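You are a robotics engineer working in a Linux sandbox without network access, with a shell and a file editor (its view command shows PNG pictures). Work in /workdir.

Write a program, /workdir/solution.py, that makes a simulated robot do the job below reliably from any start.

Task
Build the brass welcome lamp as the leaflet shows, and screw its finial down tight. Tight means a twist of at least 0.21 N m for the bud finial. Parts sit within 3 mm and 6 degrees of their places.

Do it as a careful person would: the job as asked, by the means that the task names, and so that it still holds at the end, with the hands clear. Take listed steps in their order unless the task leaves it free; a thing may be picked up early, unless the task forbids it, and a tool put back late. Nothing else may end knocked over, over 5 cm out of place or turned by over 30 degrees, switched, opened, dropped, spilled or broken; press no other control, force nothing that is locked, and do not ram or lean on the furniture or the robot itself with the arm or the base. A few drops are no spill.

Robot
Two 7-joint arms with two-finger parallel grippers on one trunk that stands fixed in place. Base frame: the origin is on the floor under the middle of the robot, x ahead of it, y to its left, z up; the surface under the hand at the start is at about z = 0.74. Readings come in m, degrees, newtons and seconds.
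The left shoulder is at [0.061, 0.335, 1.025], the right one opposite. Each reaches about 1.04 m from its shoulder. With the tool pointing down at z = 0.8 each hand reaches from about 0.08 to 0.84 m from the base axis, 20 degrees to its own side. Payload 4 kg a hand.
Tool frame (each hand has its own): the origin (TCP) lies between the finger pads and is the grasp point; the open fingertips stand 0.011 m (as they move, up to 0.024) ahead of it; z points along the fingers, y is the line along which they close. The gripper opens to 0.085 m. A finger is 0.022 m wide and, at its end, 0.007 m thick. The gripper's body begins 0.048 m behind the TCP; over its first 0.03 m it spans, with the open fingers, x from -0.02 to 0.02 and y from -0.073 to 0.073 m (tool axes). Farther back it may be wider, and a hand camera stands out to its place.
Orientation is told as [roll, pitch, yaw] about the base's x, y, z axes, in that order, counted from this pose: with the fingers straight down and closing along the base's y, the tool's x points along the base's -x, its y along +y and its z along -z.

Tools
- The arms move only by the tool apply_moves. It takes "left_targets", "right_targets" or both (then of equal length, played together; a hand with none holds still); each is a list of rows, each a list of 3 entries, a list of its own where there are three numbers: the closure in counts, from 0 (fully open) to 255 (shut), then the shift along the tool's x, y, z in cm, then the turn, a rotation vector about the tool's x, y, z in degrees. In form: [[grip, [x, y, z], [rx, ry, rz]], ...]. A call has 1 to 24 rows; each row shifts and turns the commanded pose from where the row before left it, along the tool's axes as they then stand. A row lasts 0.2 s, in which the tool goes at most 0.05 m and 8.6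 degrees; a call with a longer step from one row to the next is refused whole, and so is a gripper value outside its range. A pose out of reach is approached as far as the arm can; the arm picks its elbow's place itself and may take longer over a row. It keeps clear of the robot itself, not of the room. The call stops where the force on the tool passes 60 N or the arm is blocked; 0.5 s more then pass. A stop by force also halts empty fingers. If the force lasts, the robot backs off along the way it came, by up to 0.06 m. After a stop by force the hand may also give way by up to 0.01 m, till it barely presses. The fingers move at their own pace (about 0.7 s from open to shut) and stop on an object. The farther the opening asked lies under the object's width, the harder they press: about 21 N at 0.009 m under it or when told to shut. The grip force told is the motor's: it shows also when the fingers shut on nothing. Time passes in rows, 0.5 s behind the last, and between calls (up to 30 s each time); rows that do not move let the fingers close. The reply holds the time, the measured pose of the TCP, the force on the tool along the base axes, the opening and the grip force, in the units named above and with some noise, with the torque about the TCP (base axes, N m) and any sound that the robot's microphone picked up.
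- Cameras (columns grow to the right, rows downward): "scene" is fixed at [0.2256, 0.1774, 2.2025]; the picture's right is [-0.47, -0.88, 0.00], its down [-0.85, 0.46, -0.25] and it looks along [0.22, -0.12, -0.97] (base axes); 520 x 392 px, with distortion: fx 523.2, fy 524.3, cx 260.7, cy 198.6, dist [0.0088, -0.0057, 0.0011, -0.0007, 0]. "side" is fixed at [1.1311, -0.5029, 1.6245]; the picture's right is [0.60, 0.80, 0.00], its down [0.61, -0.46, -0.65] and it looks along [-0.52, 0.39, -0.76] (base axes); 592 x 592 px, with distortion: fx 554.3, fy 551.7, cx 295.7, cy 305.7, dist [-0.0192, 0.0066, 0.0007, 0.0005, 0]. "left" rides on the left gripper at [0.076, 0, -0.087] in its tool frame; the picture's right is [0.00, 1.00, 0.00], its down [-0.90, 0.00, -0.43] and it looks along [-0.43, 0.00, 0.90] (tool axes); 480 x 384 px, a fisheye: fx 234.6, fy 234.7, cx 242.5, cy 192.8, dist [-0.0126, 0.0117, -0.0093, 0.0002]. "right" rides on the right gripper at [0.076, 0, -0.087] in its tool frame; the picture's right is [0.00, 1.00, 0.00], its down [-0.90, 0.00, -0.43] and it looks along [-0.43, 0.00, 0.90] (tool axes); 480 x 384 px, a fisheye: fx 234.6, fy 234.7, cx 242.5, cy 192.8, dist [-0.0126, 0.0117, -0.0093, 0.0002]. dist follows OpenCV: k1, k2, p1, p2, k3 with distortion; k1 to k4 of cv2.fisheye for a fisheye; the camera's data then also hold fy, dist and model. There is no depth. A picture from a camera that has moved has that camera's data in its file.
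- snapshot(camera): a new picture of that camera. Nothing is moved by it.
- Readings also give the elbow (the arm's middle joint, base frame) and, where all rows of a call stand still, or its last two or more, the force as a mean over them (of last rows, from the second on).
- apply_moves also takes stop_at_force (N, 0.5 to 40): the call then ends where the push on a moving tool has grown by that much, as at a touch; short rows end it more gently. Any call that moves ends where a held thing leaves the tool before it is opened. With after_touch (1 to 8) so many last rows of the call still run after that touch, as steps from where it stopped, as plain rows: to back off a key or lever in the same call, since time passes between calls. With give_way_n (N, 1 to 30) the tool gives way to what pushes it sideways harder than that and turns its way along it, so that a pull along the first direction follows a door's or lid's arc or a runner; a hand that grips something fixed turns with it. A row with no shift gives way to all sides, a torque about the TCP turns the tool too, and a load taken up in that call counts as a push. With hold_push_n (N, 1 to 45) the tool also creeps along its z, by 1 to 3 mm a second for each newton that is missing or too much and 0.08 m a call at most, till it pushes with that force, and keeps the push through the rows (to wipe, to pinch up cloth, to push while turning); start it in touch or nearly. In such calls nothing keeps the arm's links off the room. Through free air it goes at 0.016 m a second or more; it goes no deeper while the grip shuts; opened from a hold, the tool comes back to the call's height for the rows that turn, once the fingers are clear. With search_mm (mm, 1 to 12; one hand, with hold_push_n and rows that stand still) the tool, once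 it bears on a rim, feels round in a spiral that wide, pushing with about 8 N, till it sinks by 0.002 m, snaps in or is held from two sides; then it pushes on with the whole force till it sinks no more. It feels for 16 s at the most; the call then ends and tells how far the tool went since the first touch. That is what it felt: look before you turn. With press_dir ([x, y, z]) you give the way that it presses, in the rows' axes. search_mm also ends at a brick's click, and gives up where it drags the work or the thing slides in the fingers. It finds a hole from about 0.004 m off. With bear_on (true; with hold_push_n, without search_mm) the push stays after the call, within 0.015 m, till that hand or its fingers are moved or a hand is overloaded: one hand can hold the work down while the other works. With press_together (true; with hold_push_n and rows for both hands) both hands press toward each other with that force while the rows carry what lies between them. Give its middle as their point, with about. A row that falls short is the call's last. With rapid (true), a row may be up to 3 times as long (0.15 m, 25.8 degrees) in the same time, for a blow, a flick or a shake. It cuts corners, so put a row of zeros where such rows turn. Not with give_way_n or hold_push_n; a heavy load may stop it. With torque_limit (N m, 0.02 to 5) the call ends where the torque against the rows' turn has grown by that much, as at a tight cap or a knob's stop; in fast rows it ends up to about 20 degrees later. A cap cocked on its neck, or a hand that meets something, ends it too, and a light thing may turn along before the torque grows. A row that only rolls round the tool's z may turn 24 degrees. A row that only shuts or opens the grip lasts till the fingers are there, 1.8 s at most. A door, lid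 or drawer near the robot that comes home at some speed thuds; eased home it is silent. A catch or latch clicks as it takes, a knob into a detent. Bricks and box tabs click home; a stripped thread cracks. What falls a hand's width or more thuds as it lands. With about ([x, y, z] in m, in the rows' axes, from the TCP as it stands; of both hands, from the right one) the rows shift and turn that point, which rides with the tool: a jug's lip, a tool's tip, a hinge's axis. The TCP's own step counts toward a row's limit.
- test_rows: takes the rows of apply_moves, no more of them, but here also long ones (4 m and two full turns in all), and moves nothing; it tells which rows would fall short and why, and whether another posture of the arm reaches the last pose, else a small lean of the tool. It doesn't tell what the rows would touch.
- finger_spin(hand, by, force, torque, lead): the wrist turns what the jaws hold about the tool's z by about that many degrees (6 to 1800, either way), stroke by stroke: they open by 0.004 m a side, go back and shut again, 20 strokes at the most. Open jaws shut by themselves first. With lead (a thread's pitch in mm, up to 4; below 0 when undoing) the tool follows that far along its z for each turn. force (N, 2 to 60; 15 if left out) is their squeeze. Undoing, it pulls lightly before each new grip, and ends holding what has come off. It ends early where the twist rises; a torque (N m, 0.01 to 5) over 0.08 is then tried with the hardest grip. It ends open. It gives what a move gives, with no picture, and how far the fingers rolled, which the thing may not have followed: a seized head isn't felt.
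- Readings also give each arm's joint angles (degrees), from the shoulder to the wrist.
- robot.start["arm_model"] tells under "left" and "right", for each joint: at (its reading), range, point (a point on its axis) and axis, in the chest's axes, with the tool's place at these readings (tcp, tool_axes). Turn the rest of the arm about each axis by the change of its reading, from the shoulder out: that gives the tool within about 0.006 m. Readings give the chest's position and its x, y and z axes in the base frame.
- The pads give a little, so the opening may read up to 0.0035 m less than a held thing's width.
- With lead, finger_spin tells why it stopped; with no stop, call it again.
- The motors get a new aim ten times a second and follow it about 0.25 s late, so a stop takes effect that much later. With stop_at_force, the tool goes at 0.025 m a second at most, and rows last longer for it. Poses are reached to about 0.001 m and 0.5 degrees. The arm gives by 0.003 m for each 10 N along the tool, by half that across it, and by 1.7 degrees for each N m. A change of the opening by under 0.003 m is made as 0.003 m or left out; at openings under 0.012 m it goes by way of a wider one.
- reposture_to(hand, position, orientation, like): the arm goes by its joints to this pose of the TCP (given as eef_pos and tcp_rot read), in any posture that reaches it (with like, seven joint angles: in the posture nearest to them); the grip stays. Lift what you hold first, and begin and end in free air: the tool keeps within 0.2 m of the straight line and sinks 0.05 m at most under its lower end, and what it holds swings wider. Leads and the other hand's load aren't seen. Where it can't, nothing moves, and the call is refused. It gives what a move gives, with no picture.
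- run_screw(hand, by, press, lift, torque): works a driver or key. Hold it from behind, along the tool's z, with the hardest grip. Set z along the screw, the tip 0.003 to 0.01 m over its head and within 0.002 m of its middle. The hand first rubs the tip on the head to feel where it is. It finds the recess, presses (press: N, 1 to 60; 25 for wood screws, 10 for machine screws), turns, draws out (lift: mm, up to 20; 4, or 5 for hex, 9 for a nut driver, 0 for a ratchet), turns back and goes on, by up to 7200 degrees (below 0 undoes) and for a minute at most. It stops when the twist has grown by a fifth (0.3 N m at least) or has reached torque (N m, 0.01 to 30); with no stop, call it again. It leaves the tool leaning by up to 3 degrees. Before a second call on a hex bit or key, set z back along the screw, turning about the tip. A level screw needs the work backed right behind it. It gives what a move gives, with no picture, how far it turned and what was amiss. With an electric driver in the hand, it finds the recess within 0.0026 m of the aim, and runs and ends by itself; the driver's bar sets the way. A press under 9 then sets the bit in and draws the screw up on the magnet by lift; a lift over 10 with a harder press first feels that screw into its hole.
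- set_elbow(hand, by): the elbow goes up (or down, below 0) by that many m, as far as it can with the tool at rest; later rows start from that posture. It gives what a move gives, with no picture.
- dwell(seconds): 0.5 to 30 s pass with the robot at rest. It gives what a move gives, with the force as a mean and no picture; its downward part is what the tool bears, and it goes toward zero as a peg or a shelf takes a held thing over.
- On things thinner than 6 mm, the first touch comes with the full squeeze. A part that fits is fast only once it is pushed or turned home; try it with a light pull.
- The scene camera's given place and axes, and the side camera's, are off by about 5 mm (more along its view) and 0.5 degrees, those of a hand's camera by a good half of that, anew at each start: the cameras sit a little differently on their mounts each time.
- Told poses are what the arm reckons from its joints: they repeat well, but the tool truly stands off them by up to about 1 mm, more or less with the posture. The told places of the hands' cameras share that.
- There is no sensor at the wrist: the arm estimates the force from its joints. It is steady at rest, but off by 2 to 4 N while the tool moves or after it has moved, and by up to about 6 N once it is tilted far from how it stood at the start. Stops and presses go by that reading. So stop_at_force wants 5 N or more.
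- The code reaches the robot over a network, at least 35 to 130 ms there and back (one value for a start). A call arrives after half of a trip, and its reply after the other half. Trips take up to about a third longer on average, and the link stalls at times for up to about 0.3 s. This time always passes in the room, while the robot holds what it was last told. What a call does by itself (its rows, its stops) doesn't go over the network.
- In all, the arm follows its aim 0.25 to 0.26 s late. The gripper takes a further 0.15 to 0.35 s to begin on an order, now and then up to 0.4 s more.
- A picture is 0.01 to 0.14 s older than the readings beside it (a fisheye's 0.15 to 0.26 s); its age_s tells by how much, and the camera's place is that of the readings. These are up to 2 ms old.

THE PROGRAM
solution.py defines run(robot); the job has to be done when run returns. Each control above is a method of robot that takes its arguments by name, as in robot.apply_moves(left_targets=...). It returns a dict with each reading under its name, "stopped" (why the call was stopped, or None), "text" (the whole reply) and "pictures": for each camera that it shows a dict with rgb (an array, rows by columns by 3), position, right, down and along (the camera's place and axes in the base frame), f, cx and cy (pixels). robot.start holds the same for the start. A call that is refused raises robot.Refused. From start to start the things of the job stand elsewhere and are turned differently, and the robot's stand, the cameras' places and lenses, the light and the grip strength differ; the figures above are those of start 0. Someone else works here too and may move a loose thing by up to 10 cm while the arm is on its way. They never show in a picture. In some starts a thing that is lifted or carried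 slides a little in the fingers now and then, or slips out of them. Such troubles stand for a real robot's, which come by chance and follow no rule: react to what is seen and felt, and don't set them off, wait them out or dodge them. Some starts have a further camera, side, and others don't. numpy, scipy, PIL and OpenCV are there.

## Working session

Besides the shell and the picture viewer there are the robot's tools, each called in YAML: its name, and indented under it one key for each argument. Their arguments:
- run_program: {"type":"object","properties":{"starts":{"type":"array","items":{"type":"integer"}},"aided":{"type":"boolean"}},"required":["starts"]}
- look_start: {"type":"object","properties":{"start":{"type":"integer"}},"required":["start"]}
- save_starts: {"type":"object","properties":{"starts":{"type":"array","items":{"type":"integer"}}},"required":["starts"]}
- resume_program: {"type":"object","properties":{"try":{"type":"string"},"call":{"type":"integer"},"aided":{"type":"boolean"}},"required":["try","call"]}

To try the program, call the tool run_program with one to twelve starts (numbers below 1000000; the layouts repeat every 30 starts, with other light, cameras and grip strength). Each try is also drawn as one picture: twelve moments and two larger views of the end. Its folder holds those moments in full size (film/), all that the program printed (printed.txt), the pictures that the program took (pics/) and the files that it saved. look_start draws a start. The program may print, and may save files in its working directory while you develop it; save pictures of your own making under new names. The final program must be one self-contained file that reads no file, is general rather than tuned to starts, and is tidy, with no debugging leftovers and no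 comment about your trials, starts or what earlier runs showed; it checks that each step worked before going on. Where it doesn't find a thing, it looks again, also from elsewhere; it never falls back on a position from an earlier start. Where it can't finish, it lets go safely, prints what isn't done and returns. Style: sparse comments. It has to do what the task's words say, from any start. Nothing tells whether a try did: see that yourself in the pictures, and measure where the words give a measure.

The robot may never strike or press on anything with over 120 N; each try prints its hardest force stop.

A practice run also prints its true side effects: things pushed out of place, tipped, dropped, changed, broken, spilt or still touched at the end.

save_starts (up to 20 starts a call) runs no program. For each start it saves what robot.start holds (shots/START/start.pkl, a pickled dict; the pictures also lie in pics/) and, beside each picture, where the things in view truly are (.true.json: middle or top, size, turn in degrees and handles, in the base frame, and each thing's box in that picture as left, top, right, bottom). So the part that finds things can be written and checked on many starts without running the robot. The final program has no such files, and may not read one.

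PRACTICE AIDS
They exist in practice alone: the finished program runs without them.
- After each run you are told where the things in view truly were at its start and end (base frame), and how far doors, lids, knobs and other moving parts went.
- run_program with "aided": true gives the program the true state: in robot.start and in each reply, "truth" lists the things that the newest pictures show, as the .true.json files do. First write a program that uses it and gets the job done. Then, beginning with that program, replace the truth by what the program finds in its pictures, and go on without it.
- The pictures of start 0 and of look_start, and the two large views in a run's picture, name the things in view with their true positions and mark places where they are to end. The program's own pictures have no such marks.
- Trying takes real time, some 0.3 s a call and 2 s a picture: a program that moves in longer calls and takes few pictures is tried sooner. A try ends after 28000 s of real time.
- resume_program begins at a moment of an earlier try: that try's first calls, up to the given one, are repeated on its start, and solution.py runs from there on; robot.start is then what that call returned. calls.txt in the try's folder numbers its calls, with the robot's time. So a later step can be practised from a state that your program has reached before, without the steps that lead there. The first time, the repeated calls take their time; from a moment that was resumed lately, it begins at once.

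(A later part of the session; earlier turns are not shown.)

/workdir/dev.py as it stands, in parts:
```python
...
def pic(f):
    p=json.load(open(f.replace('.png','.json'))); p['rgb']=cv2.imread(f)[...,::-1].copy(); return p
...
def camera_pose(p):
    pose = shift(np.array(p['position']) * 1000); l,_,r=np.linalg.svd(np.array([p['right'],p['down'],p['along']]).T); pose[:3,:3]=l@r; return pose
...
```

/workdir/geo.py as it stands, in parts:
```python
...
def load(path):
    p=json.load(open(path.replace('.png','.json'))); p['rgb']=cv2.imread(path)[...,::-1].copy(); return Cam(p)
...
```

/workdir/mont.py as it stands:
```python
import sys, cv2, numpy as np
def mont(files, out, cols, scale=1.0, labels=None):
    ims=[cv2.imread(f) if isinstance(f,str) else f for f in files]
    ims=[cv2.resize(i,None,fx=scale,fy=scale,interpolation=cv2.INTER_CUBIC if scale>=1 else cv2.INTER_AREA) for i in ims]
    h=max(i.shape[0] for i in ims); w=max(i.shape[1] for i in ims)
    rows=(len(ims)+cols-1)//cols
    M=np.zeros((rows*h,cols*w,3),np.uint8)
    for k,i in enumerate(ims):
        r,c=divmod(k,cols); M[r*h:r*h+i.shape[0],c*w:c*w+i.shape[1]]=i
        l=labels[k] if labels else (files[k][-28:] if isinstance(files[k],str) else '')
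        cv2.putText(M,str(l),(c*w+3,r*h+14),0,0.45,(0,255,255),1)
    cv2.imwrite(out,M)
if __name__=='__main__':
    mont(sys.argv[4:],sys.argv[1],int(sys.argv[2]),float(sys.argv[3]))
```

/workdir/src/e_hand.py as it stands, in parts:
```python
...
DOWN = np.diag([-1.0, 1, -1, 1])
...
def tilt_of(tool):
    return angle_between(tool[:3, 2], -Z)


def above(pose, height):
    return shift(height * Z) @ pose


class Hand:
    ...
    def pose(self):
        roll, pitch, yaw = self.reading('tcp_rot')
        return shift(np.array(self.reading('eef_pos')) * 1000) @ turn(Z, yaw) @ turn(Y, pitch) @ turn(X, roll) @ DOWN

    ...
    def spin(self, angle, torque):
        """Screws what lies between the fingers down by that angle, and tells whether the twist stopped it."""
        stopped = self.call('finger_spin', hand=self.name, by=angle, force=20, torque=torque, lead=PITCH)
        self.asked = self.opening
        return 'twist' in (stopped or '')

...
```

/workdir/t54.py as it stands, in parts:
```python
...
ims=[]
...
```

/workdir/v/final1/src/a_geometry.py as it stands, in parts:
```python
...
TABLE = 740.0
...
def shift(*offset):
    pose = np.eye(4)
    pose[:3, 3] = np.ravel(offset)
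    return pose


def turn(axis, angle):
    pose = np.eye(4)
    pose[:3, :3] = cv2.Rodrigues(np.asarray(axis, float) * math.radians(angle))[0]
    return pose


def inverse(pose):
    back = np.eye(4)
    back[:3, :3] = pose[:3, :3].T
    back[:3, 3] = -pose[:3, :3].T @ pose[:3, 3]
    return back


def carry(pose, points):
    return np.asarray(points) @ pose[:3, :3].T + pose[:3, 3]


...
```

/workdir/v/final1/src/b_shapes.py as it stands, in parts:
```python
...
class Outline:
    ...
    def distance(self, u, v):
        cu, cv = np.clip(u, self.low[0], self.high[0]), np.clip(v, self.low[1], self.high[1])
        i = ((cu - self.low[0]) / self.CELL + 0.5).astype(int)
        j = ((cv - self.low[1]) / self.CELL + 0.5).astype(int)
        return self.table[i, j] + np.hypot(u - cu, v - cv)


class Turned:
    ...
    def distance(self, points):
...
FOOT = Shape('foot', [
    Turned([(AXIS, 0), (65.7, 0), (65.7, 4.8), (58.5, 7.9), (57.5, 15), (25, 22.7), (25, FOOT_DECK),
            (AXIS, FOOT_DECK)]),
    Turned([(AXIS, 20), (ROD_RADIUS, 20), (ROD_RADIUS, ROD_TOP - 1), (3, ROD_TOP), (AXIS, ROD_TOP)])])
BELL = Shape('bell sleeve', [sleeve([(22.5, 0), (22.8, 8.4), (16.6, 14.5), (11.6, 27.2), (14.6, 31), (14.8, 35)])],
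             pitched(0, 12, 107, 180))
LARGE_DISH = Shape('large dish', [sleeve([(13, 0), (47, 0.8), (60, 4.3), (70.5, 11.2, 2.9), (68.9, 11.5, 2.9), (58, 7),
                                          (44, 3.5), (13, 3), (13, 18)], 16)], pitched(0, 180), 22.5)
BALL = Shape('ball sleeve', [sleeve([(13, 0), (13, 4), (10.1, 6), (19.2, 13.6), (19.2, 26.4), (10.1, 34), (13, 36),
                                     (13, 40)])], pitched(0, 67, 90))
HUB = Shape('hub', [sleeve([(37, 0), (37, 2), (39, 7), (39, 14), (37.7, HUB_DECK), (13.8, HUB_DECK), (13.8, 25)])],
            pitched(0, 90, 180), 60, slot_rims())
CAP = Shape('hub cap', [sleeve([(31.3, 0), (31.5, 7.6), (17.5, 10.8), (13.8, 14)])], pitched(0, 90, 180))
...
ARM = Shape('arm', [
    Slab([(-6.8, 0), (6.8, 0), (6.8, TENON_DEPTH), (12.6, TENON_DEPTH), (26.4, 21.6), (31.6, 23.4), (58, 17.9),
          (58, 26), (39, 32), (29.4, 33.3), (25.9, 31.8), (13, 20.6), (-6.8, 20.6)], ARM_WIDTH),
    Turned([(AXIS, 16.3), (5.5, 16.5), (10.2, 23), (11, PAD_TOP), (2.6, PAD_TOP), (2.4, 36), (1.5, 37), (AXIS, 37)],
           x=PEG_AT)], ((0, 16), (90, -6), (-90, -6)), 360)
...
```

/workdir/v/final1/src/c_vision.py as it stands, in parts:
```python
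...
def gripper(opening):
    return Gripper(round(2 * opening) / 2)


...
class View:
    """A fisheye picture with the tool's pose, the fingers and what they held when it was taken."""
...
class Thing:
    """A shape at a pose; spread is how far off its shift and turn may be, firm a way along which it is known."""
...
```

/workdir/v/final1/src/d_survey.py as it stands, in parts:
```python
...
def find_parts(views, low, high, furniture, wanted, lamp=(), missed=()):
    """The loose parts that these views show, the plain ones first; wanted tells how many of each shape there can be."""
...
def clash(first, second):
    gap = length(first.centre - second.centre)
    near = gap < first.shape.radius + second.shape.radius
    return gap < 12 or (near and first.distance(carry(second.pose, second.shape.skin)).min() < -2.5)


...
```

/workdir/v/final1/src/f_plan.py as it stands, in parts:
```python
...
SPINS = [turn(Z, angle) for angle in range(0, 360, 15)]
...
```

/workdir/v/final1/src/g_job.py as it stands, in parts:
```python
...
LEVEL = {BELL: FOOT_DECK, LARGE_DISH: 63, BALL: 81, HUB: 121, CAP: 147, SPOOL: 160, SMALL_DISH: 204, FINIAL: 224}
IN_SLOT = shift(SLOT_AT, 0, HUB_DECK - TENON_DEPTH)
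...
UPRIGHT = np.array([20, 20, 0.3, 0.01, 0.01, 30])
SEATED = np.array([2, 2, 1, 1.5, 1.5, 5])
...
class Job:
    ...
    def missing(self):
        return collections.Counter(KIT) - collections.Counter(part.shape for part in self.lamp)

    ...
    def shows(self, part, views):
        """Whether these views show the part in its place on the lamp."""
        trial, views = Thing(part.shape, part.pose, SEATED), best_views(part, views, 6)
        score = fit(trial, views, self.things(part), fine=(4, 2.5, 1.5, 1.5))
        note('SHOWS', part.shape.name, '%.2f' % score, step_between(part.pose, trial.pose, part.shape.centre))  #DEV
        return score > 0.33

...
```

View /workdir/v/m83.png

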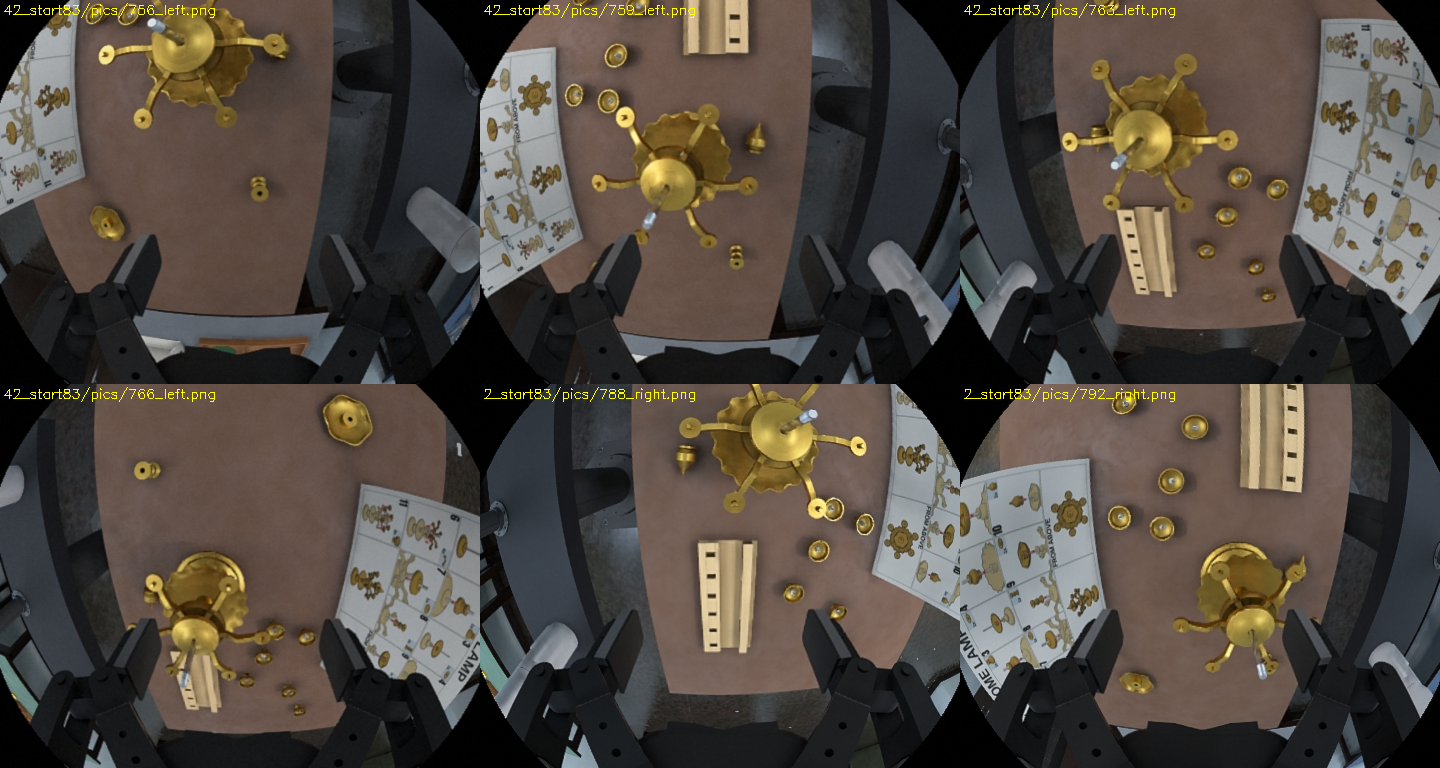

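```bash
cd /workdir; cat > lastviews.py <<'E'
import sys, glob, json, re, os, cv2, numpy as np
from mont import mont
def best(run):
    fs=sorted(glob.glob(run+'/pics/*.png'),key=lambda f:int(os.path.basename(f).split('_')[0]))[-16:]
    return fs
if __name__=='__main__':
    out=sys.argv[1]; ims=[]; labs=[]
    for spec in sys.argv[2:]:
        run,x,y=spec.split(','); run=glob.glob('runs/'+run)[0]
        c=np.array([float(x),float(y),0.90]); cand=[]
        for f in best(run):
            j=json.load(open(f[:-4]+'.json'))
            d=c-np.array(j['position']); l=np.array([d@j['right'],d@j['down'],d@j['along']])
            a=np.arctan2(np.hypot(l[0],l[1]),l[2]); p=l[:2]/np.hypot(l[0],l[1])*a*j['f']+[j['cx'],j['cy']]
            tilt=np.degrees(np.arctan2(np.hypot(d[0],d[1]),-d[2]))
            if 90<p[0]<390 and 85<p[1]<230: cand.append((tilt,f,p))
        cand.sort(key=lambda e:e[0])
        for t,f,p in (cand[0],cand[-1]):
            im=cv2.copyMakeBorder(cv2.imread(f),120,120,120,120,cv2.BORDER_CONSTANT); u,v=(p+120).astype(int)
            ims.append(im[v-105:v+105,u-105:u+105]); labs.append(run[5:])
    mont(ims,out,6,1.25,labs)
E
python3 lastviews.py v/last.png 042_start76,0.566,-0.039 042_start77,0.571,0.037 042_start78,0.526,0.097 042_start79,0.53,0.084 042_start80,0.526,0.055 042_start81,0.509,0.045 042_start82,0.527,0.082 042_start84,0.472,0.051 042_start85,0.566,0.045 042_start86,0.537,0.038 042_start87,0.583,0.015; cat t65.py; sed -n 1,60p src/z_devlog.py
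```

```text
# first-survey regression
from st import *
import dump,dev,ast
dev.note=lambda *a:None
runs=[r[5:] for a in sys.argv[2:] for r in sorted(glob.glob(f'runs/{a}*'))][int(sys.argv[1])::2]
for run in runs:
    D,C,V,S=dump.surveys(run)
    l=[l for l in open(f'runs/{run}/log.txt') if l.startswith('survey')][0]
    old=ast.literal_eval(l[7:l.index('] [')+1]); views=[V[n] for n in S[0]]
    parts=find_parts(views,*find_furniture(views),KIT)
    new=[(p.shape.name,*p.centre.round().astype(int).tolist(),round(float(p.score),2),round(tilt_of(p.pose@DOWN))) for p in parts]
    same=lambda a,b:a[0]==b[0] and length(np.subtract(a[1:4],b[1:4]))<8
    print(run,len(old),'gone',[a for a in old if not any(same(a,b) for b in new)],'new',[a for a in new if not any(same(a,b) for b in old)],'least',min(new,key=lambda a:a[4]),flush=True)
#DEVFILE
import pickle, time, sys, resource, traceback
LOG = open('log.txt', 'w')
VIEWS, FITS = {}, []
np.set_printoptions(precision=1, suppress=True, linewidth=200)
def note(*a):
    print(*a, file=LOG); LOG.flush()
CALLS = [0, 0]
MAX_SETBACKS = 10
Camera.size = np.array([480, 384])
def note_call(hand, control, arguments):
    CALLS[0] += 1
    r = hand.readings; rows = arguments.get(hand.name + '_targets', [])
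    opts = {k: v for k, v in arguments.items() if k not in ('hand', 'camera', hand.name + '_targets', 'position', 'orientation', 'like')}
    q = np.array(hand.reading('joint angles')) * [-hand.side, 1, hand.side, 1, hand.side, 1, hand.side]; mine = hand.posture(hand.pose)
    extra = ' | '.join(l for l in r['text'].split('\n') if l.strip() and not l.startswith(('left', 'right', 'chest', 'time', 'truth', 'stopped in row')) and 'centre' not in l)[:700] if control not in ('snapshot',) else ''
    stopped = (r['stopped'] or '').replace('the force on the tool changed by as much as was asked', 'TOUCH').split('; the commanded')[0].replace('stopped in ', '')
    dq = '' if mine is None or np.abs(q - mine).max() < 12 else 'q %s %s' % (q.round().astype(int), mine.round().astype(int))
    note(' .%d' % CALLS[0], hand.name[0], control[:4], len(rows), opts or '', 't%.0f' % r['time'], hand.pose[:3, 3], 'F', np.array(hand.reading('ft_force')), 'w%.1f' % hand.opening, 'M', np.array(hand.reading('moment')).round(2).tolist(), dq, stopped, extra)
def note_view(view):
    view.number = CALLS[0]
    VIEWS[view.number] = dict(rgb=cv2.imencode('.png', view.rgb)[1], camera=view.camera, tool=view.tool, opening=2 * view.fingers.lows[0, 1], held=view.held and (view.held.shape.name, view.held.pose))
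def note_fit(tag, thing, views, others, score, before, keep=None):
    d = step_between(before, thing.pose, np.zeros(3))
    note('fit', len(FITS), tag, getattr(thing.shape, 'name', ''), 'score %.2f' % score, 'at', thing.pose[:3, 3], 'moved', d, 'doubt', getattr(thing, 'doubt', np.zeros(6))[:3].round(2).tolist())
    FITS.append(dict(tag=tag, shape=thing.shape.name, pose=thing.pose, before=before, spread=thing.spread, score=score, local=bool(np.allclose(views[0].tool, np.eye(4))), views=[v.number for v in views], others=[(o.shape.name, o.pose) for o in others if hasattr(o.shape, 'name')]))
def note_save(job):
    V = {n: dict(v, camera=None, hand=[h.name for h in job.hands if h.camera is v['camera']][0]) for n, v in VIEWS.items()}
    pickle.dump(dict(views=V, fits=FITS, cameras={h.name: vars(h.camera) for h in job.hands}), open('dump.pkl', 'wb'))
    pickle.dump(STATES, open('states.pkl', 'wb'))
STATES = {}
SHAPES = {s.name: s for s in (*KIT, RACK, LEAFLET)}
def note_state(job, step):
    pack = lambda things: [(t.shape.name, t.pose, t.spread) for t in things]
    note('STEP', step, 'call', CALLS[0], 'cpu %.0f' % time.process_time(), 'clock %.0f' % (time.time() - T0), 'MB', resource.getrusage(0).ru_maxrss // 1024)
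    if step == 'survey': note_save(job)
    STATES[CALLS[0]] = copy.deepcopy(dict(step=step, things={k: pack(getattr(job, k)) for k in ('furniture', 'loose', 'lamp', 'doubtful')},
        rest={k: v for k, v in vars(job).items() if k not in ('furniture', 'loose', 'lamp', 'robot', 'hands', 'doubtful', 'askew', 'missed')},
        hands=[dict({k: v for k, v in vars(h).items() if k not in ('robot', 'camera', 'readings', 'held', 'grip')}, camera=vars(h.camera), held=h.held and pack([h.held])[0], grip=h.grip and tuple(h.grip)) for h in job.hands]))
T0 = time.time()
def restore(robot, state, call):
    job = Job.__new__(Job); job.robot = robot; job.unsure, job.prepared, job.tight, job.boldness, job.tried = False, True, False, 0.0, state['rest'].get('failures', []); vars(job).update(state['rest']); job.askew, job.doubtful = [], [Thing(SHAPES[p[0]], *p[1:]) for p in [state.get('pending')] if p]; job.hands = []; job.missed = []; CALLS[0] = call
    for k, things in state['things'].items(): setattr(job, k, [Thing(SHAPES[n], p, s) for n, p, s in things])
    for h in state['hands']:
        hand = Hand.__new__(Hand); vars(hand).update(h); hand.robot, hand.readings = robot, robot.start
        hand.held = h['held'] and Thing(SHAPES[h['held'][0]], *h['held'][1:]); hand.grip = h.get('grip') and Grip(*h['grip']); hand.way_out = h.get('way_out')
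        hand.camera = Camera.__new__(Camera); vars(hand.camera).update(h['camera']); job.hands.append(hand)
    readings = robot.dwell(seconds=0.5); CALLS[0] += 1
    for hand in job.hands: hand.readings = readings
    return jobTraceback (most recent call last):
  File "/workdir/lastviews.py", line 18, in <module>
    for t,f,p in (cand[0],cand[-1]):
                  ~~~~^^^
IndexError: list index out of range
```

View /workdir/v/last.png

```text
The path /workdir/v/last.png does not exist. Please provide a valid path.
```

```bash
cd /workdir; sed -i 's/if 90<p\[0\]<390 and 85<p\[1\]<230:/if 70<p[0]<410 and 60<p[1]<270:/' lastviews.py; python3 lastviews.py v/last.png 042_start76,0.566,-0.039 042_start77,0.571,0.037 042_start78,0.526,0.097 042_start79,0.53,0.084 042_start80,0.526,0.055 042_start81,0.509,0.045 042_start82,0.527,0.082 042_start84,0.472,0.051 042_start85,0.566,0.045 042_start86,0.537,0.038 042_start87,0.583,0.015; ls runs/042_start76/pics | sort -n | tail -6; tail -4 runs/042_start76/calls.txt
```

```text
1230_right.json
1230_right.png
1233_right.json
1233_right.png
1236_right.json
1236_right.png
1176 1776.5 s apply_moves
1177 1776.6 s snapshot
1178 1794.4 s apply_moves
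1179 1795.4 s reposture_to
```

View /workdir/v/last.png

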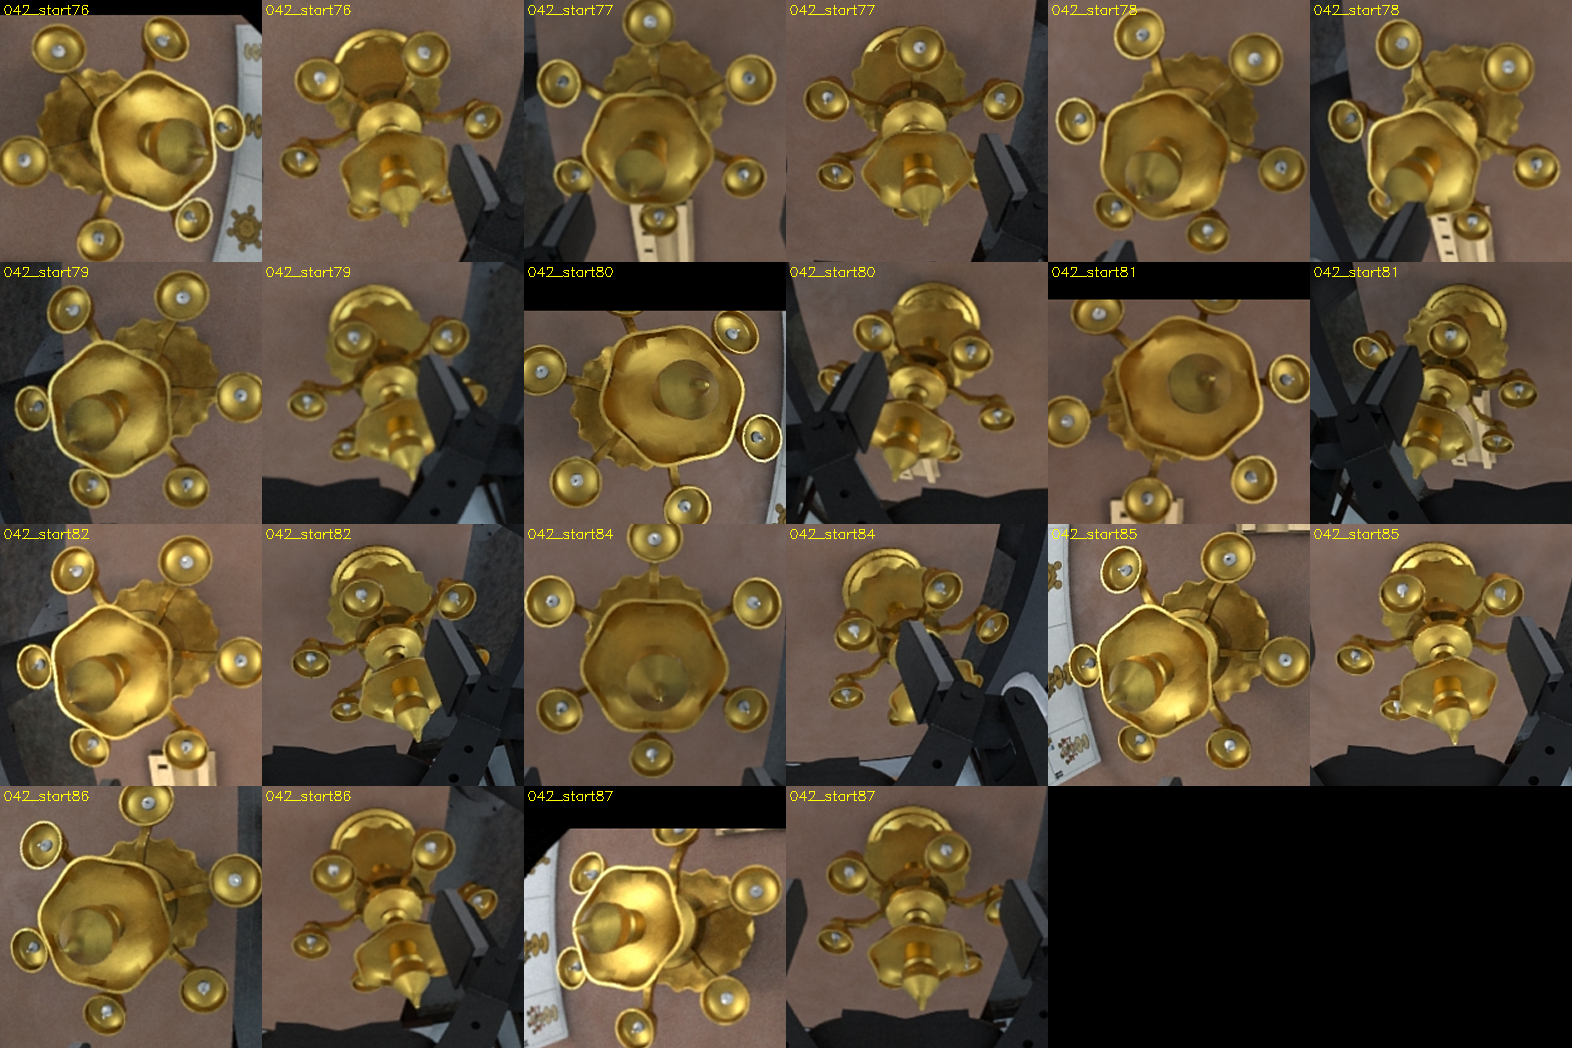

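save_starts:
  starts: [83]

```text
shots/83: start.pkl, pics/000_scene.true.json, pics/000_right.true.json, pics/000_left.true.json, pics/000_side.true.json
```

```bash
cd /workdir; cat st.py dump.py dev.py t64.py; grep -n "def survey" -A75 src/g_job.py | grep -n "DEV"; ls runs | tr '\n' ' '
```

```text
from dev import *
import dev as _d; exec(open("/workdir/src/z_devlog.py").read().replace("LOG = open(\x27log.txt\x27, \x27w\x27)","LOG = sys.stdout"),vars(_d)); from dev import *
class FakeRobot:
    def __init__(s,hands):
        s.start={'time':0,'text':'','stopped':None}
        for h in hands:
            n=h['name']; s.start.update({n+'_eef_pos':h['home'][:3,3]/1000,n+'_tcp_rot':[0,0,180],n+'_width':0.0853})
    def dwell(s,**k): return s.start
def job_at(run,call):
    st=pickle.load(open(f'/workdir/runs/{run}/states.pkl','rb'))[call]
    return restore(FakeRobot(st['hands']),st,call)
"""python3 dump.py RUN fit [fit...] : overlays of recorded fits -> v/d.png"""
from dev import *
SH={s.name:s for s in (*KIT,RACK,LEAFLET)}
Camera.size=np.array([480,384])
def load_dump(run):
    D=pickle.load(open(f'/workdir/runs/{run}/dump.pkl','rb')); C={}
    for n,c in D['cameras'].items(): C[n]=Camera.__new__(Camera); vars(C[n]).update(c)
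    class Lazy(dict):
        def __missing__(s,n):
            v=D['views'][n]; s[n]=View(cv2.imdecode(v['rgb'],1),C[v['hand']],v['tool'],gripper(v['opening']),v['held'] and Thing(SH[v['held'][0]],v['held'][1])); s[n].number=n; return s[n]
    return D,C,Lazy()
def get_fit(D,V,k):
    f=D['fits'][k]; views=[V[n].in_tool_frame() if f['local'] else V[n] for n in f['views']]
    return Thing(SH[f['shape']],f['pose'],f['spread']),views,[Thing(SH[n],p) for n,p in f['others'] if not np.allclose(p,f['before']) and not np.allclose(p,f['pose'])]
def surveys(run):
    """lists of the views of each survey"""
    D,C,V=load_dump(run); L=open(f'/workdir/runs/{run}/log.txt').read().split('\n'); out=[]; last=0
    for l in L:
        if l.startswith(' .'): last=int(l.split()[0][1:])
        if l.startswith('survey'): out.append([n for n in sorted(D['views']) if n<=last+1][-16:])
    return D,C,V,out
if __name__=='__main__':
    D,C,V=load_dump(sys.argv[1]); ims=[]
    for k in sys.argv[2:]:
        k,_,sel=k.partition(':'); t,views,others=get_fit(D,V,int(k))
        if sel: views=[views[int(c)] for c in sel]
        for v in views:
            im=draw(v,[t],others,size=(400,400)); cv2.putText(im,f'{k}/{v.number}',(3,14),0,0.5,(255,255,255),1); ims.append(im)
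    mont(ims,'/workdir/v/d.png',min(3,len(ims)))
import glob,json,os,sys,time,pickle
import numpy as np, cv2
for f in sorted(glob.glob('/workdir/src/[a-y]*.py')): exec(compile(open(f).read(),f,'exec'),globals())
from mont import mont
np.set_printoptions(precision=2,suppress=True,linewidth=200)
def pic(f):
    p=json.load(open(f.replace('.png','.json'))); p['rgb']=cv2.imread(f)[...,::-1].copy(); return p
def told_mount():
    T=shift(76,0,-87); a=math.radians(25.4); T[:3,:3]=np.array([[0,1,0],[-math.cos(a),0,-math.sin(a)],[-math.sin(a),0,math.cos(a)]]).T; return T
def camera_pose(p):
    pose = shift(np.array(p['position']) * 1000); l,_,r=np.linalg.svd(np.array([p['right'],p['down'],p['along']]).T); pose[:3,:3]=l@r; return pose
def load_run(run,opening=85.3):
    M={}; V={}
    for f in sorted(glob.glob(f'/workdir/runs/{run}/pics/*.png')):
        n,h=os.path.basename(f)[:-4].split('_')
        if h in ('left','right') and int(n)>0:
            p=pic(f); tool=camera_pose(p)@inverse(told_mount())
            if h not in M: M[h]=Camera(p,tool)
            V[int(n)]=View(p['rgb'],M[h],tool,gripper(opening)); V[int(n)].name=f'{n}{h[0]}'
    for h in M: M[h].balance([v.rgb for v in V.values() if v.camera is M[h]])
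    return M,V
def draw(view,things,others=(),zoom=5,box=None,pad=14,keep=None,size=None):
    E=[Edges(t,view,others,keep=keep) for t in things]
    for e in E: e.measure(2)
    px=np.concatenate([e.pixels for e in E]) if E else np.zeros((0,2))
    if box is None:
        if not len(px): return np.zeros((50,50,3),np.uint8)
        box=np.r_[px.min(0)-pad,px.max(0)+pad].astype(int).clip(0,[479,383,479,383])
    if size: zoom=min(size[0]/(box[2]-box[0]),size[1]/(box[3]-box[1]))
    im=view.rgb[box[1]:box[3],box[0]:box[2],::-1]; im=(255*(im/255.*1.15).clip(0,1)**0.85).astype(np.uint8)
    im=cv2.resize(im,None,fx=zoom,fy=zoom,interpolation=cv2.INTER_CUBIC)
    q=lambda p:tuple(((p-box[:2]+0.5)*zoom-0.5).round().astype(int).tolist())
    for e in E:
        for p,n,o,w,ou in zip(e.pixels,e.normal,e.offset,e.weight,e.outer):
            if w>0: cv2.line(im,q(p),q(p+n*o),(0,0,255),1)
            cv2.circle(im,q(p),1,((255,255,0) if ou else (255,0,0)) if w>0 else (255,0,255),-1)
    return im
note=lambda *a:None
# survey regression: re-runs find_parts on recorded surveys, compares with the log
from st import *
import dump,dev,re,ast
dev.note=lambda *a:None
note=lambda *a:None
runs=[r[5:] for a in sys.argv[2:] for r in sorted(glob.glob(f'runs/{a}*'))][int(sys.argv[1])::2]
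for run in runs:
    D,C,V,S=dump.surveys(run); ST=pickle.load(open(f'runs/{run}/states.pkl','rb'))
    L=[l for l in open(f'runs/{run}/log.txt') if l.startswith('survey')]
    for s,l in list(zip(S,L))[1:]:
        old=ast.literal_eval(l[7:l.index('] [')+1])
        calls=[c for c in ST if c>=s[-1]]
        if not calls or not old: continue
        job=restore(FakeRobot(ST[min(calls)]['hands']),ST[min(calls)],min(calls))
        if len(job.lamp)<2: continue
        views=[V[n] for n in s]
        parts=find_parts(views,*job.table,job.furniture,job.missing(),job.lamp)
        new=[(p.shape.name,*p.centre.round().astype(int).tolist(),round(float(p.score),2),round(tilt_of(p.pose@DOWN))) for p in parts]
        same=lambda a,b:a[0]==b[0] and length(np.subtract(a[1:4],b[1:4]))<8
        print(run,s[-1],len(old),'gone',[a for a in old if not any(same(a,b) for b in new)],'new',[a for a in new if not any(same(a,b) for b in old)],'lower',[(a,b[4]) for a in new for b in old if same(a,b) and a[4]<0.75*b[4]],flush=True)
23:154-        note('survey', [(p.shape.name, *p.centre.round().astype(int).tolist(), round(p.score, 2).item(), round(tilt_of(p.pose @ DOWN))) for p in parts], [step_between(h.camera.told, h.camera.pose, np.zeros(3)) for h in self.hands], self.table, [(f.shape.name, f.pose[:2, 3], round(heading(f.pose[:3, 0]))) for f in self.furniture])  #DEV
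37:168-        note('SHOWS', part.shape.name, '%.2f' % score, step_between(part.pose, trial.pose, part.shape.centre))  #DEV
70:201-        note_fit(sys._getframe(1).f_code.co_name, thing, views, others, score, before)  #DEV
003_start4 004_start0 005_start0 006_start0 007_start0 008_start4 009_start0 010_start0 011_start0 011_start1 011_start2 011_start3 011_start4 011_start5 011_start6 011_start7 011_start8 011_start9 012_start2 013_start1 014_start1 015_start1 015_start4 016_start1 017_start1 018_start1 019_start1 020_start0 020_start2 020_start3 020_start4 020_start5 020_start6 021_start5 022_start5 023_start5 024_start5 025_start0 025_start10 025_start11 025_start7 025_start8 025_start9 026_start10 027_start10 028_start11 028_start8 029_start11 030_start11 031_start11 032_start42 032_start45 032_start47 032_start49 033_start43 033_start44 033_start46 033_start48 033_start50 033_start51 034_start52 034_start53 034_start54 034_start55 034_start56 034_start57 035_start58 035_start59 035_start60 035_start61 035_start62 035_start63 036_start2 036_start5 037_start2 037_start5 038_start100 038_start101 038_start102 038_start103 038_start104 038_start105 039_start104 040_start64 040_start65 040_start66 040_start67 040_start68 040_start69 040_start70 040_start71 040_start72 040_start73 040_start74 040_start75 041_start71 042_start76 042_start77 042_start78 042_start79 042_start80 042_start81 042_start82 042_start83 042_start84 042_start85 042_start86 042_start87 
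```

```bash
cd /workdir; cat > t66.py <<'E'
# offline surveys of a final-build run
from st import *
import dev
class R: pass
def offline(run,start):
    r=R(); r.start=pickle.load(open(f'shots/{start}/start.pkl','rb')); job=Job(r)
    files=sorted(glob.glob(f'runs/{run}/pics/*.png'),key=lambda f:int(os.path.basename(f).split('_')[0]))
    files=[f for f in files if int(os.path.basename(f).split('_')[0])>0]
    def views(first):
        k=[int(os.path.basename(f).split('_')[0]) for f in files].index(first); out=[]
        for f in files[k:k+16]:
            p=pic(f); cam=job.hands['right' in f].camera
            out.append(View(p['rgb'],cam,camera_pose(p)@inverse(cam.told),gripper(85.3))); out[-1].number=int(os.path.basename(f).split('_')[0])
        return out
    def survey(first):
        job.surveys+=1; job.sweep=lambda:views(first)
        try: job.survey()
        except Setback as e: print('SETBACK',e)
    return job,views,survey,[int(os.path.basename(f).split('_')[0]) for f in files]
def stage83():
    job,views,survey,N=offline('042_start83',83)
    survey(N[0])
    foot=Thing(FOOT,shift(539,70,TABLE),UPRIGHT); job.site=np.array([539.,70])
    job.lamp=[foot]+[Thing(s,above(foot.pose,LEVEL[s])@turn(Z,a),SEATED) for s,a in ((BELL,0),(LARGE_DISH,-165),(BALL,0),(HUB,178.5))]
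    job.lamp+=[Thing(ARM,job.lamp[4].pose@spin@IN_SLOT,SEATED) for spin in SPINS[::4]]
    job.doubtful=[Thing(CAP,above(foot.pose,LEVEL[CAP]),SEATED)]
    return job,views,survey,N
if __name__=='__main__':
    job,views,survey,N=stage83()
    print(N[145:200])
    survey(750); print([p.shape.name for p in job.lamp],[p.shape.name for p in job.doubtful])
    cap=Thing(CAP,above(job.lamp[0].pose,LEVEL[CAP]),SEATED); job.shows(cap,views(750))
    for p in job.loose:
        if p.shape is CAP: print(p.pose,[ (o.shape.name,clash(o,p),o.distance(carry(p.pose,p.shape.skin)).min().round(1)) for o in job.lamp[:3]])
E
time python3 t66.py
```

```text
SECOND LOOK oil cup [ 768.  -341.4  752.9] 0.68 0.68 0 61
SECOND LOOK oil cup [ 720.6 -237.   752.9] 0.67 0.67 0 0
SECOND LOOK oil cup [663.9 -25.3 753. ] 0.65 0.65 0 0
SECOND LOOK oil cup [ 611.5 -186.6  752.8] 0.66 0.65 0 0
SECOND LOOK oil cup [734.8 -46.7 752.9] 0.65 0.65 0 0
SECOND LOOK oil cup [ 646.4 -101.1  752.8] 0.63 0.63 0 0
SECOND LOOK bell sleeve [592.9 536.5 757.7] 0.72 0.71 0 0
SECOND LOOK arm [383.3 -38.5 751.4] 0.69 0.69 16 16
SECOND LOOK spool sleeve [448.9 283.3 762.9] 0.68 0.68 0 0
SECOND LOOK hub [425.9 389.1 752.7] 0.66 0.66 0 0
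SECOND LOOK arm [ 656.7 -393.   751.3] 0.68 0.68 16 16
SECOND LOOK foot [600.6  96.9 858.1] 0.65 0.64 0 0
SECOND LOOK hub cap [391.1 167.5 747.3] 0.70 0.69 0 0
SECOND LOOK large dish [592.5 303.  749.3] 0.71 0.70 0 0
SECOND LOOK arm [ 627.2 -279.5  751.2] 0.62 0.62 16 16
SECOND LOOK arm [536.4 -46.9 751.4] 0.66 0.66 16 16
SECOND LOOK finial [421.9  45.9 756.1] 0.60 0.61 90 86
SECOND LOOK ball sleeve [738.6  64.3 760.1] 0.56 0.56 0 0
SECOND LOOK arm [ 575.2 -360.6  751.2] 0.56 0.55 16 16
SECOND LOOK oil cup [ 647.  -100.7  752.9] 0.72 0.71 0 0
SECOND LOOK oil cup [735.4 -46.2 752.9] 0.70 0.70 0 0
SECOND LOOK hub [425.5 388.6 752.8] 0.71 0.80 0 0
SECOND LOOK ball sleeve [739.5  65.  760.3] 0.71 0.70 0 0
SECOND LOOK finial [421.9  45.2 756.1] 0.65 0.67 90 91
survey [('oil cup', 611, -186, 753, 1.13, 0), ('oil cup', 721, -236, 753, 1.07, 0), ('oil cup', 768, -342, 753, 1.06, 0), ('oil cup', 647, -101, 753, 0.99, 0), ('oil cup', 665, -25, 753, 0.98, 0), ('oil cup', 735, -46, 753, 0.96, 0), ('bell sleeve', 593, 537, 758, 0.89, 0), ('spool sleeve', 448, 283, 763, 0.84, 0), ('hub', 426, 388, 753, 0.82, 0), ('ball sleeve', 739, 65, 760, 0.79, 0), ('foot', 601, 97, 858, 0.78, 0), ('arm', 657, -393, 751, 0.76, 16), ('small dish', 769, 376, 750, 0.76, 0), ('arm', 469, -402, 751, 0.75, 16), ('hub cap', 390, 167, 747, 0.75, 0), ('arm', 627, -280, 752, 0.74, 16), ('arm', 383, -39, 751, 0.71, 16), ('finial', 422, 45, 756, 0.71, 90), ('arm', 537, -47, 751, 0.69, 16), ('large dish', 592, 303, 749, 0.68, 0), ('arm', 575, -360, 752, 0.67, 16)] [array([-1.8,  1.5,  4. ,  0. ,  0.3, -0.2]), array([-5.1, -0.2,  4.1, -0.1, -0.3,  0.1])] [array([ 331., -519.]), array([1027.,  681.])] [('leaflet', array([796.,  57.]), -1), ('rack', array([ 489.8, -210.2]), 0)]
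[756, 759, 763, 766, 769, 772, 779, 782, 785, 788, 792, 795, 798, 801, 809, 812, 818, 825, 828, 831, 834, 838, 841, 844, 847, 854, 857, 860, 863, 867, 870, 873, 876, 882, 885, 889, 892, 896, 899, 902, 905, 911, 914, 917, 920, 924, 927, 930, 933, 940, 943, 946, 949, 953, 956]
SHOWS arm 0.67 [ 0.7 -0.3  0.  -0.  -0.5  0.4]
SHOWS arm 0.67 [ 0.7 -0.1 -0.7  0.5 -0.1 -0.2]
SHOWS arm 0.64 [ 0.7  0.3 -0.1  0.6  0.1  0.4]
SHOWS arm 0.70 [ 0.5 -0.  -0.4  0.1  0.8  0.2]
SHOWS arm 0.66 [ 1.  -0.6 -0.9 -0.3  0.4  0.6]
SHOWS arm 0.70 [ 0.4 -0.2 -0.2 -0.6 -0.6  0.4]
SECOND LOOK oil cup [ 646.9 -100.7  752.8] 0.71 0.70 0 0
SECOND LOOK oil cup [664.3 -24.3 752.9] 0.71 0.71 0 0
SECOND LOOK oil cup [735.2 -45.6 752.8] 0.70 0.70 0 0
SECOND LOOK finial [421.9  44.5 756. ] 0.64 0.65 90 87
SHOWS hub cap 0.69 [ 1.1 -0.4  0.4  0.1  0.3 -0. ]
survey [('oil cup', 720, -236, 753, 1.1, 0), ('oil cup', 768, -342, 753, 1.06, 0), ('oil cup', 611, -186, 753, 1.01, 0), ('oil cup', 647, -101, 753, 0.96, 0), ('oil cup', 664, -24, 753, 0.94, 0), ('oil cup', 735, -46, 753, 0.93, 0), ('spool sleeve', 449, 283, 763, 0.84, 0), ('small dish', 769, 376, 750, 0.78, 0), ('finial', 422, 45, 756, 0.7, 90)] [array([-1.8,  1.5,  4. ,  0. ,  0.3, -0.2]), array([-5.1, -0.2,  4.1, -0.1, -0.3,  0.1])] [array([ 331., -519.]), array([1024.,  681.])] [('leaflet', array([796.,  57.]), -2), ('rack', array([ 489.8, -210.2]), 0)]
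['foot', 'bell sleeve', 'large dish', 'ball sleeve', 'hub', 'arm', 'arm', 'arm', 'arm', 'arm', 'arm', 'hub cap'] []
SHOWS hub cap 0.73 [ 1.  -0.3  0.4  0.1  0.3 -0. ]
real	1m38.744s
user	1m37.478s
sys	0m0.496s
```

```bash
cd /workdir; cat > t67.py <<'E'
from t66 import *
dev.note=lambda *a:None
job,views,survey,N=stage83()
pickle.dump(dict(c=[vars(h.camera) for h in job.hands],table=job.table,f=[(t.shape.name,t.pose) for t in job.furniture]),open('v/s83.pkl','wb'))
V=views(750)
for f in (809,818):
    p=pic(f'runs/042_start83/pics/{f}_left.png'); print((camera_pose(p)@inverse(job.hands[0].camera.told)).round(2))
for d in ((0,0),(-2,0),(-1.5,1.5),(0,2),(0,-2),(2,0)):
    lamp=[Thing(t.shape,shift(*d,0)@t.pose) for t in job.lamp]
    parts=find_parts(V,*job.table,job.furniture,job.missing(),lamp)
    for p in parts:
        if p.shape is CAP: print(d,p.score,p.centre,tilt_of(p.pose@DOWN),[(o.shape.name,clash(o,p),o.distance(carry(p.pose,p.shape.skin)).min().round(1)) for o in lamp[:3]])
    print(d,len(parts),flush=True)
E
time python3 t67.py 2>&1 | grep -v "SECOND\|^survey"
```

```text
[[ -0.3   1.   -0.1 553.8]
 [  0.7   0.1  -0.7 191.7]
 [ -0.7  -0.3  -0.7 818.7]
 [  0.    0.    0.    1. ]]
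[[ -0.2   1.   -0.2 531.3]
 [  0.7   0.   -0.7 150.8]
 [ -0.7  -0.3  -0.7 778.7]
 [  0.    0.    0.    1. ]]
(0, 0) 0.35923296751509476 [530.2 132.2 771.3] 88.98017510142262 [('foot', np.True_, np.float64(-3.9)), ('bell sleeve', np.False_, np.float64(32.9)), ('large dish', np.False_, np.float64(3.6))]
(0, 0) 10
(-2, 0) 0.3555793304434243 [530.6 132.1 771.2] 88.70157798745088 [('foot', np.True_, np.float64(-3.9)), ('bell sleeve', np.False_, np.float64(32.5)), ('large dish', np.False_, np.float64(3.5))]
(-2, 0) 10
(-1.5, 1.5) 9
(0, 2) 9
(0, -2) 9
(2, 0) 9
real	3m21.864s
user	3m18.661s
sys	0m0.669s
```

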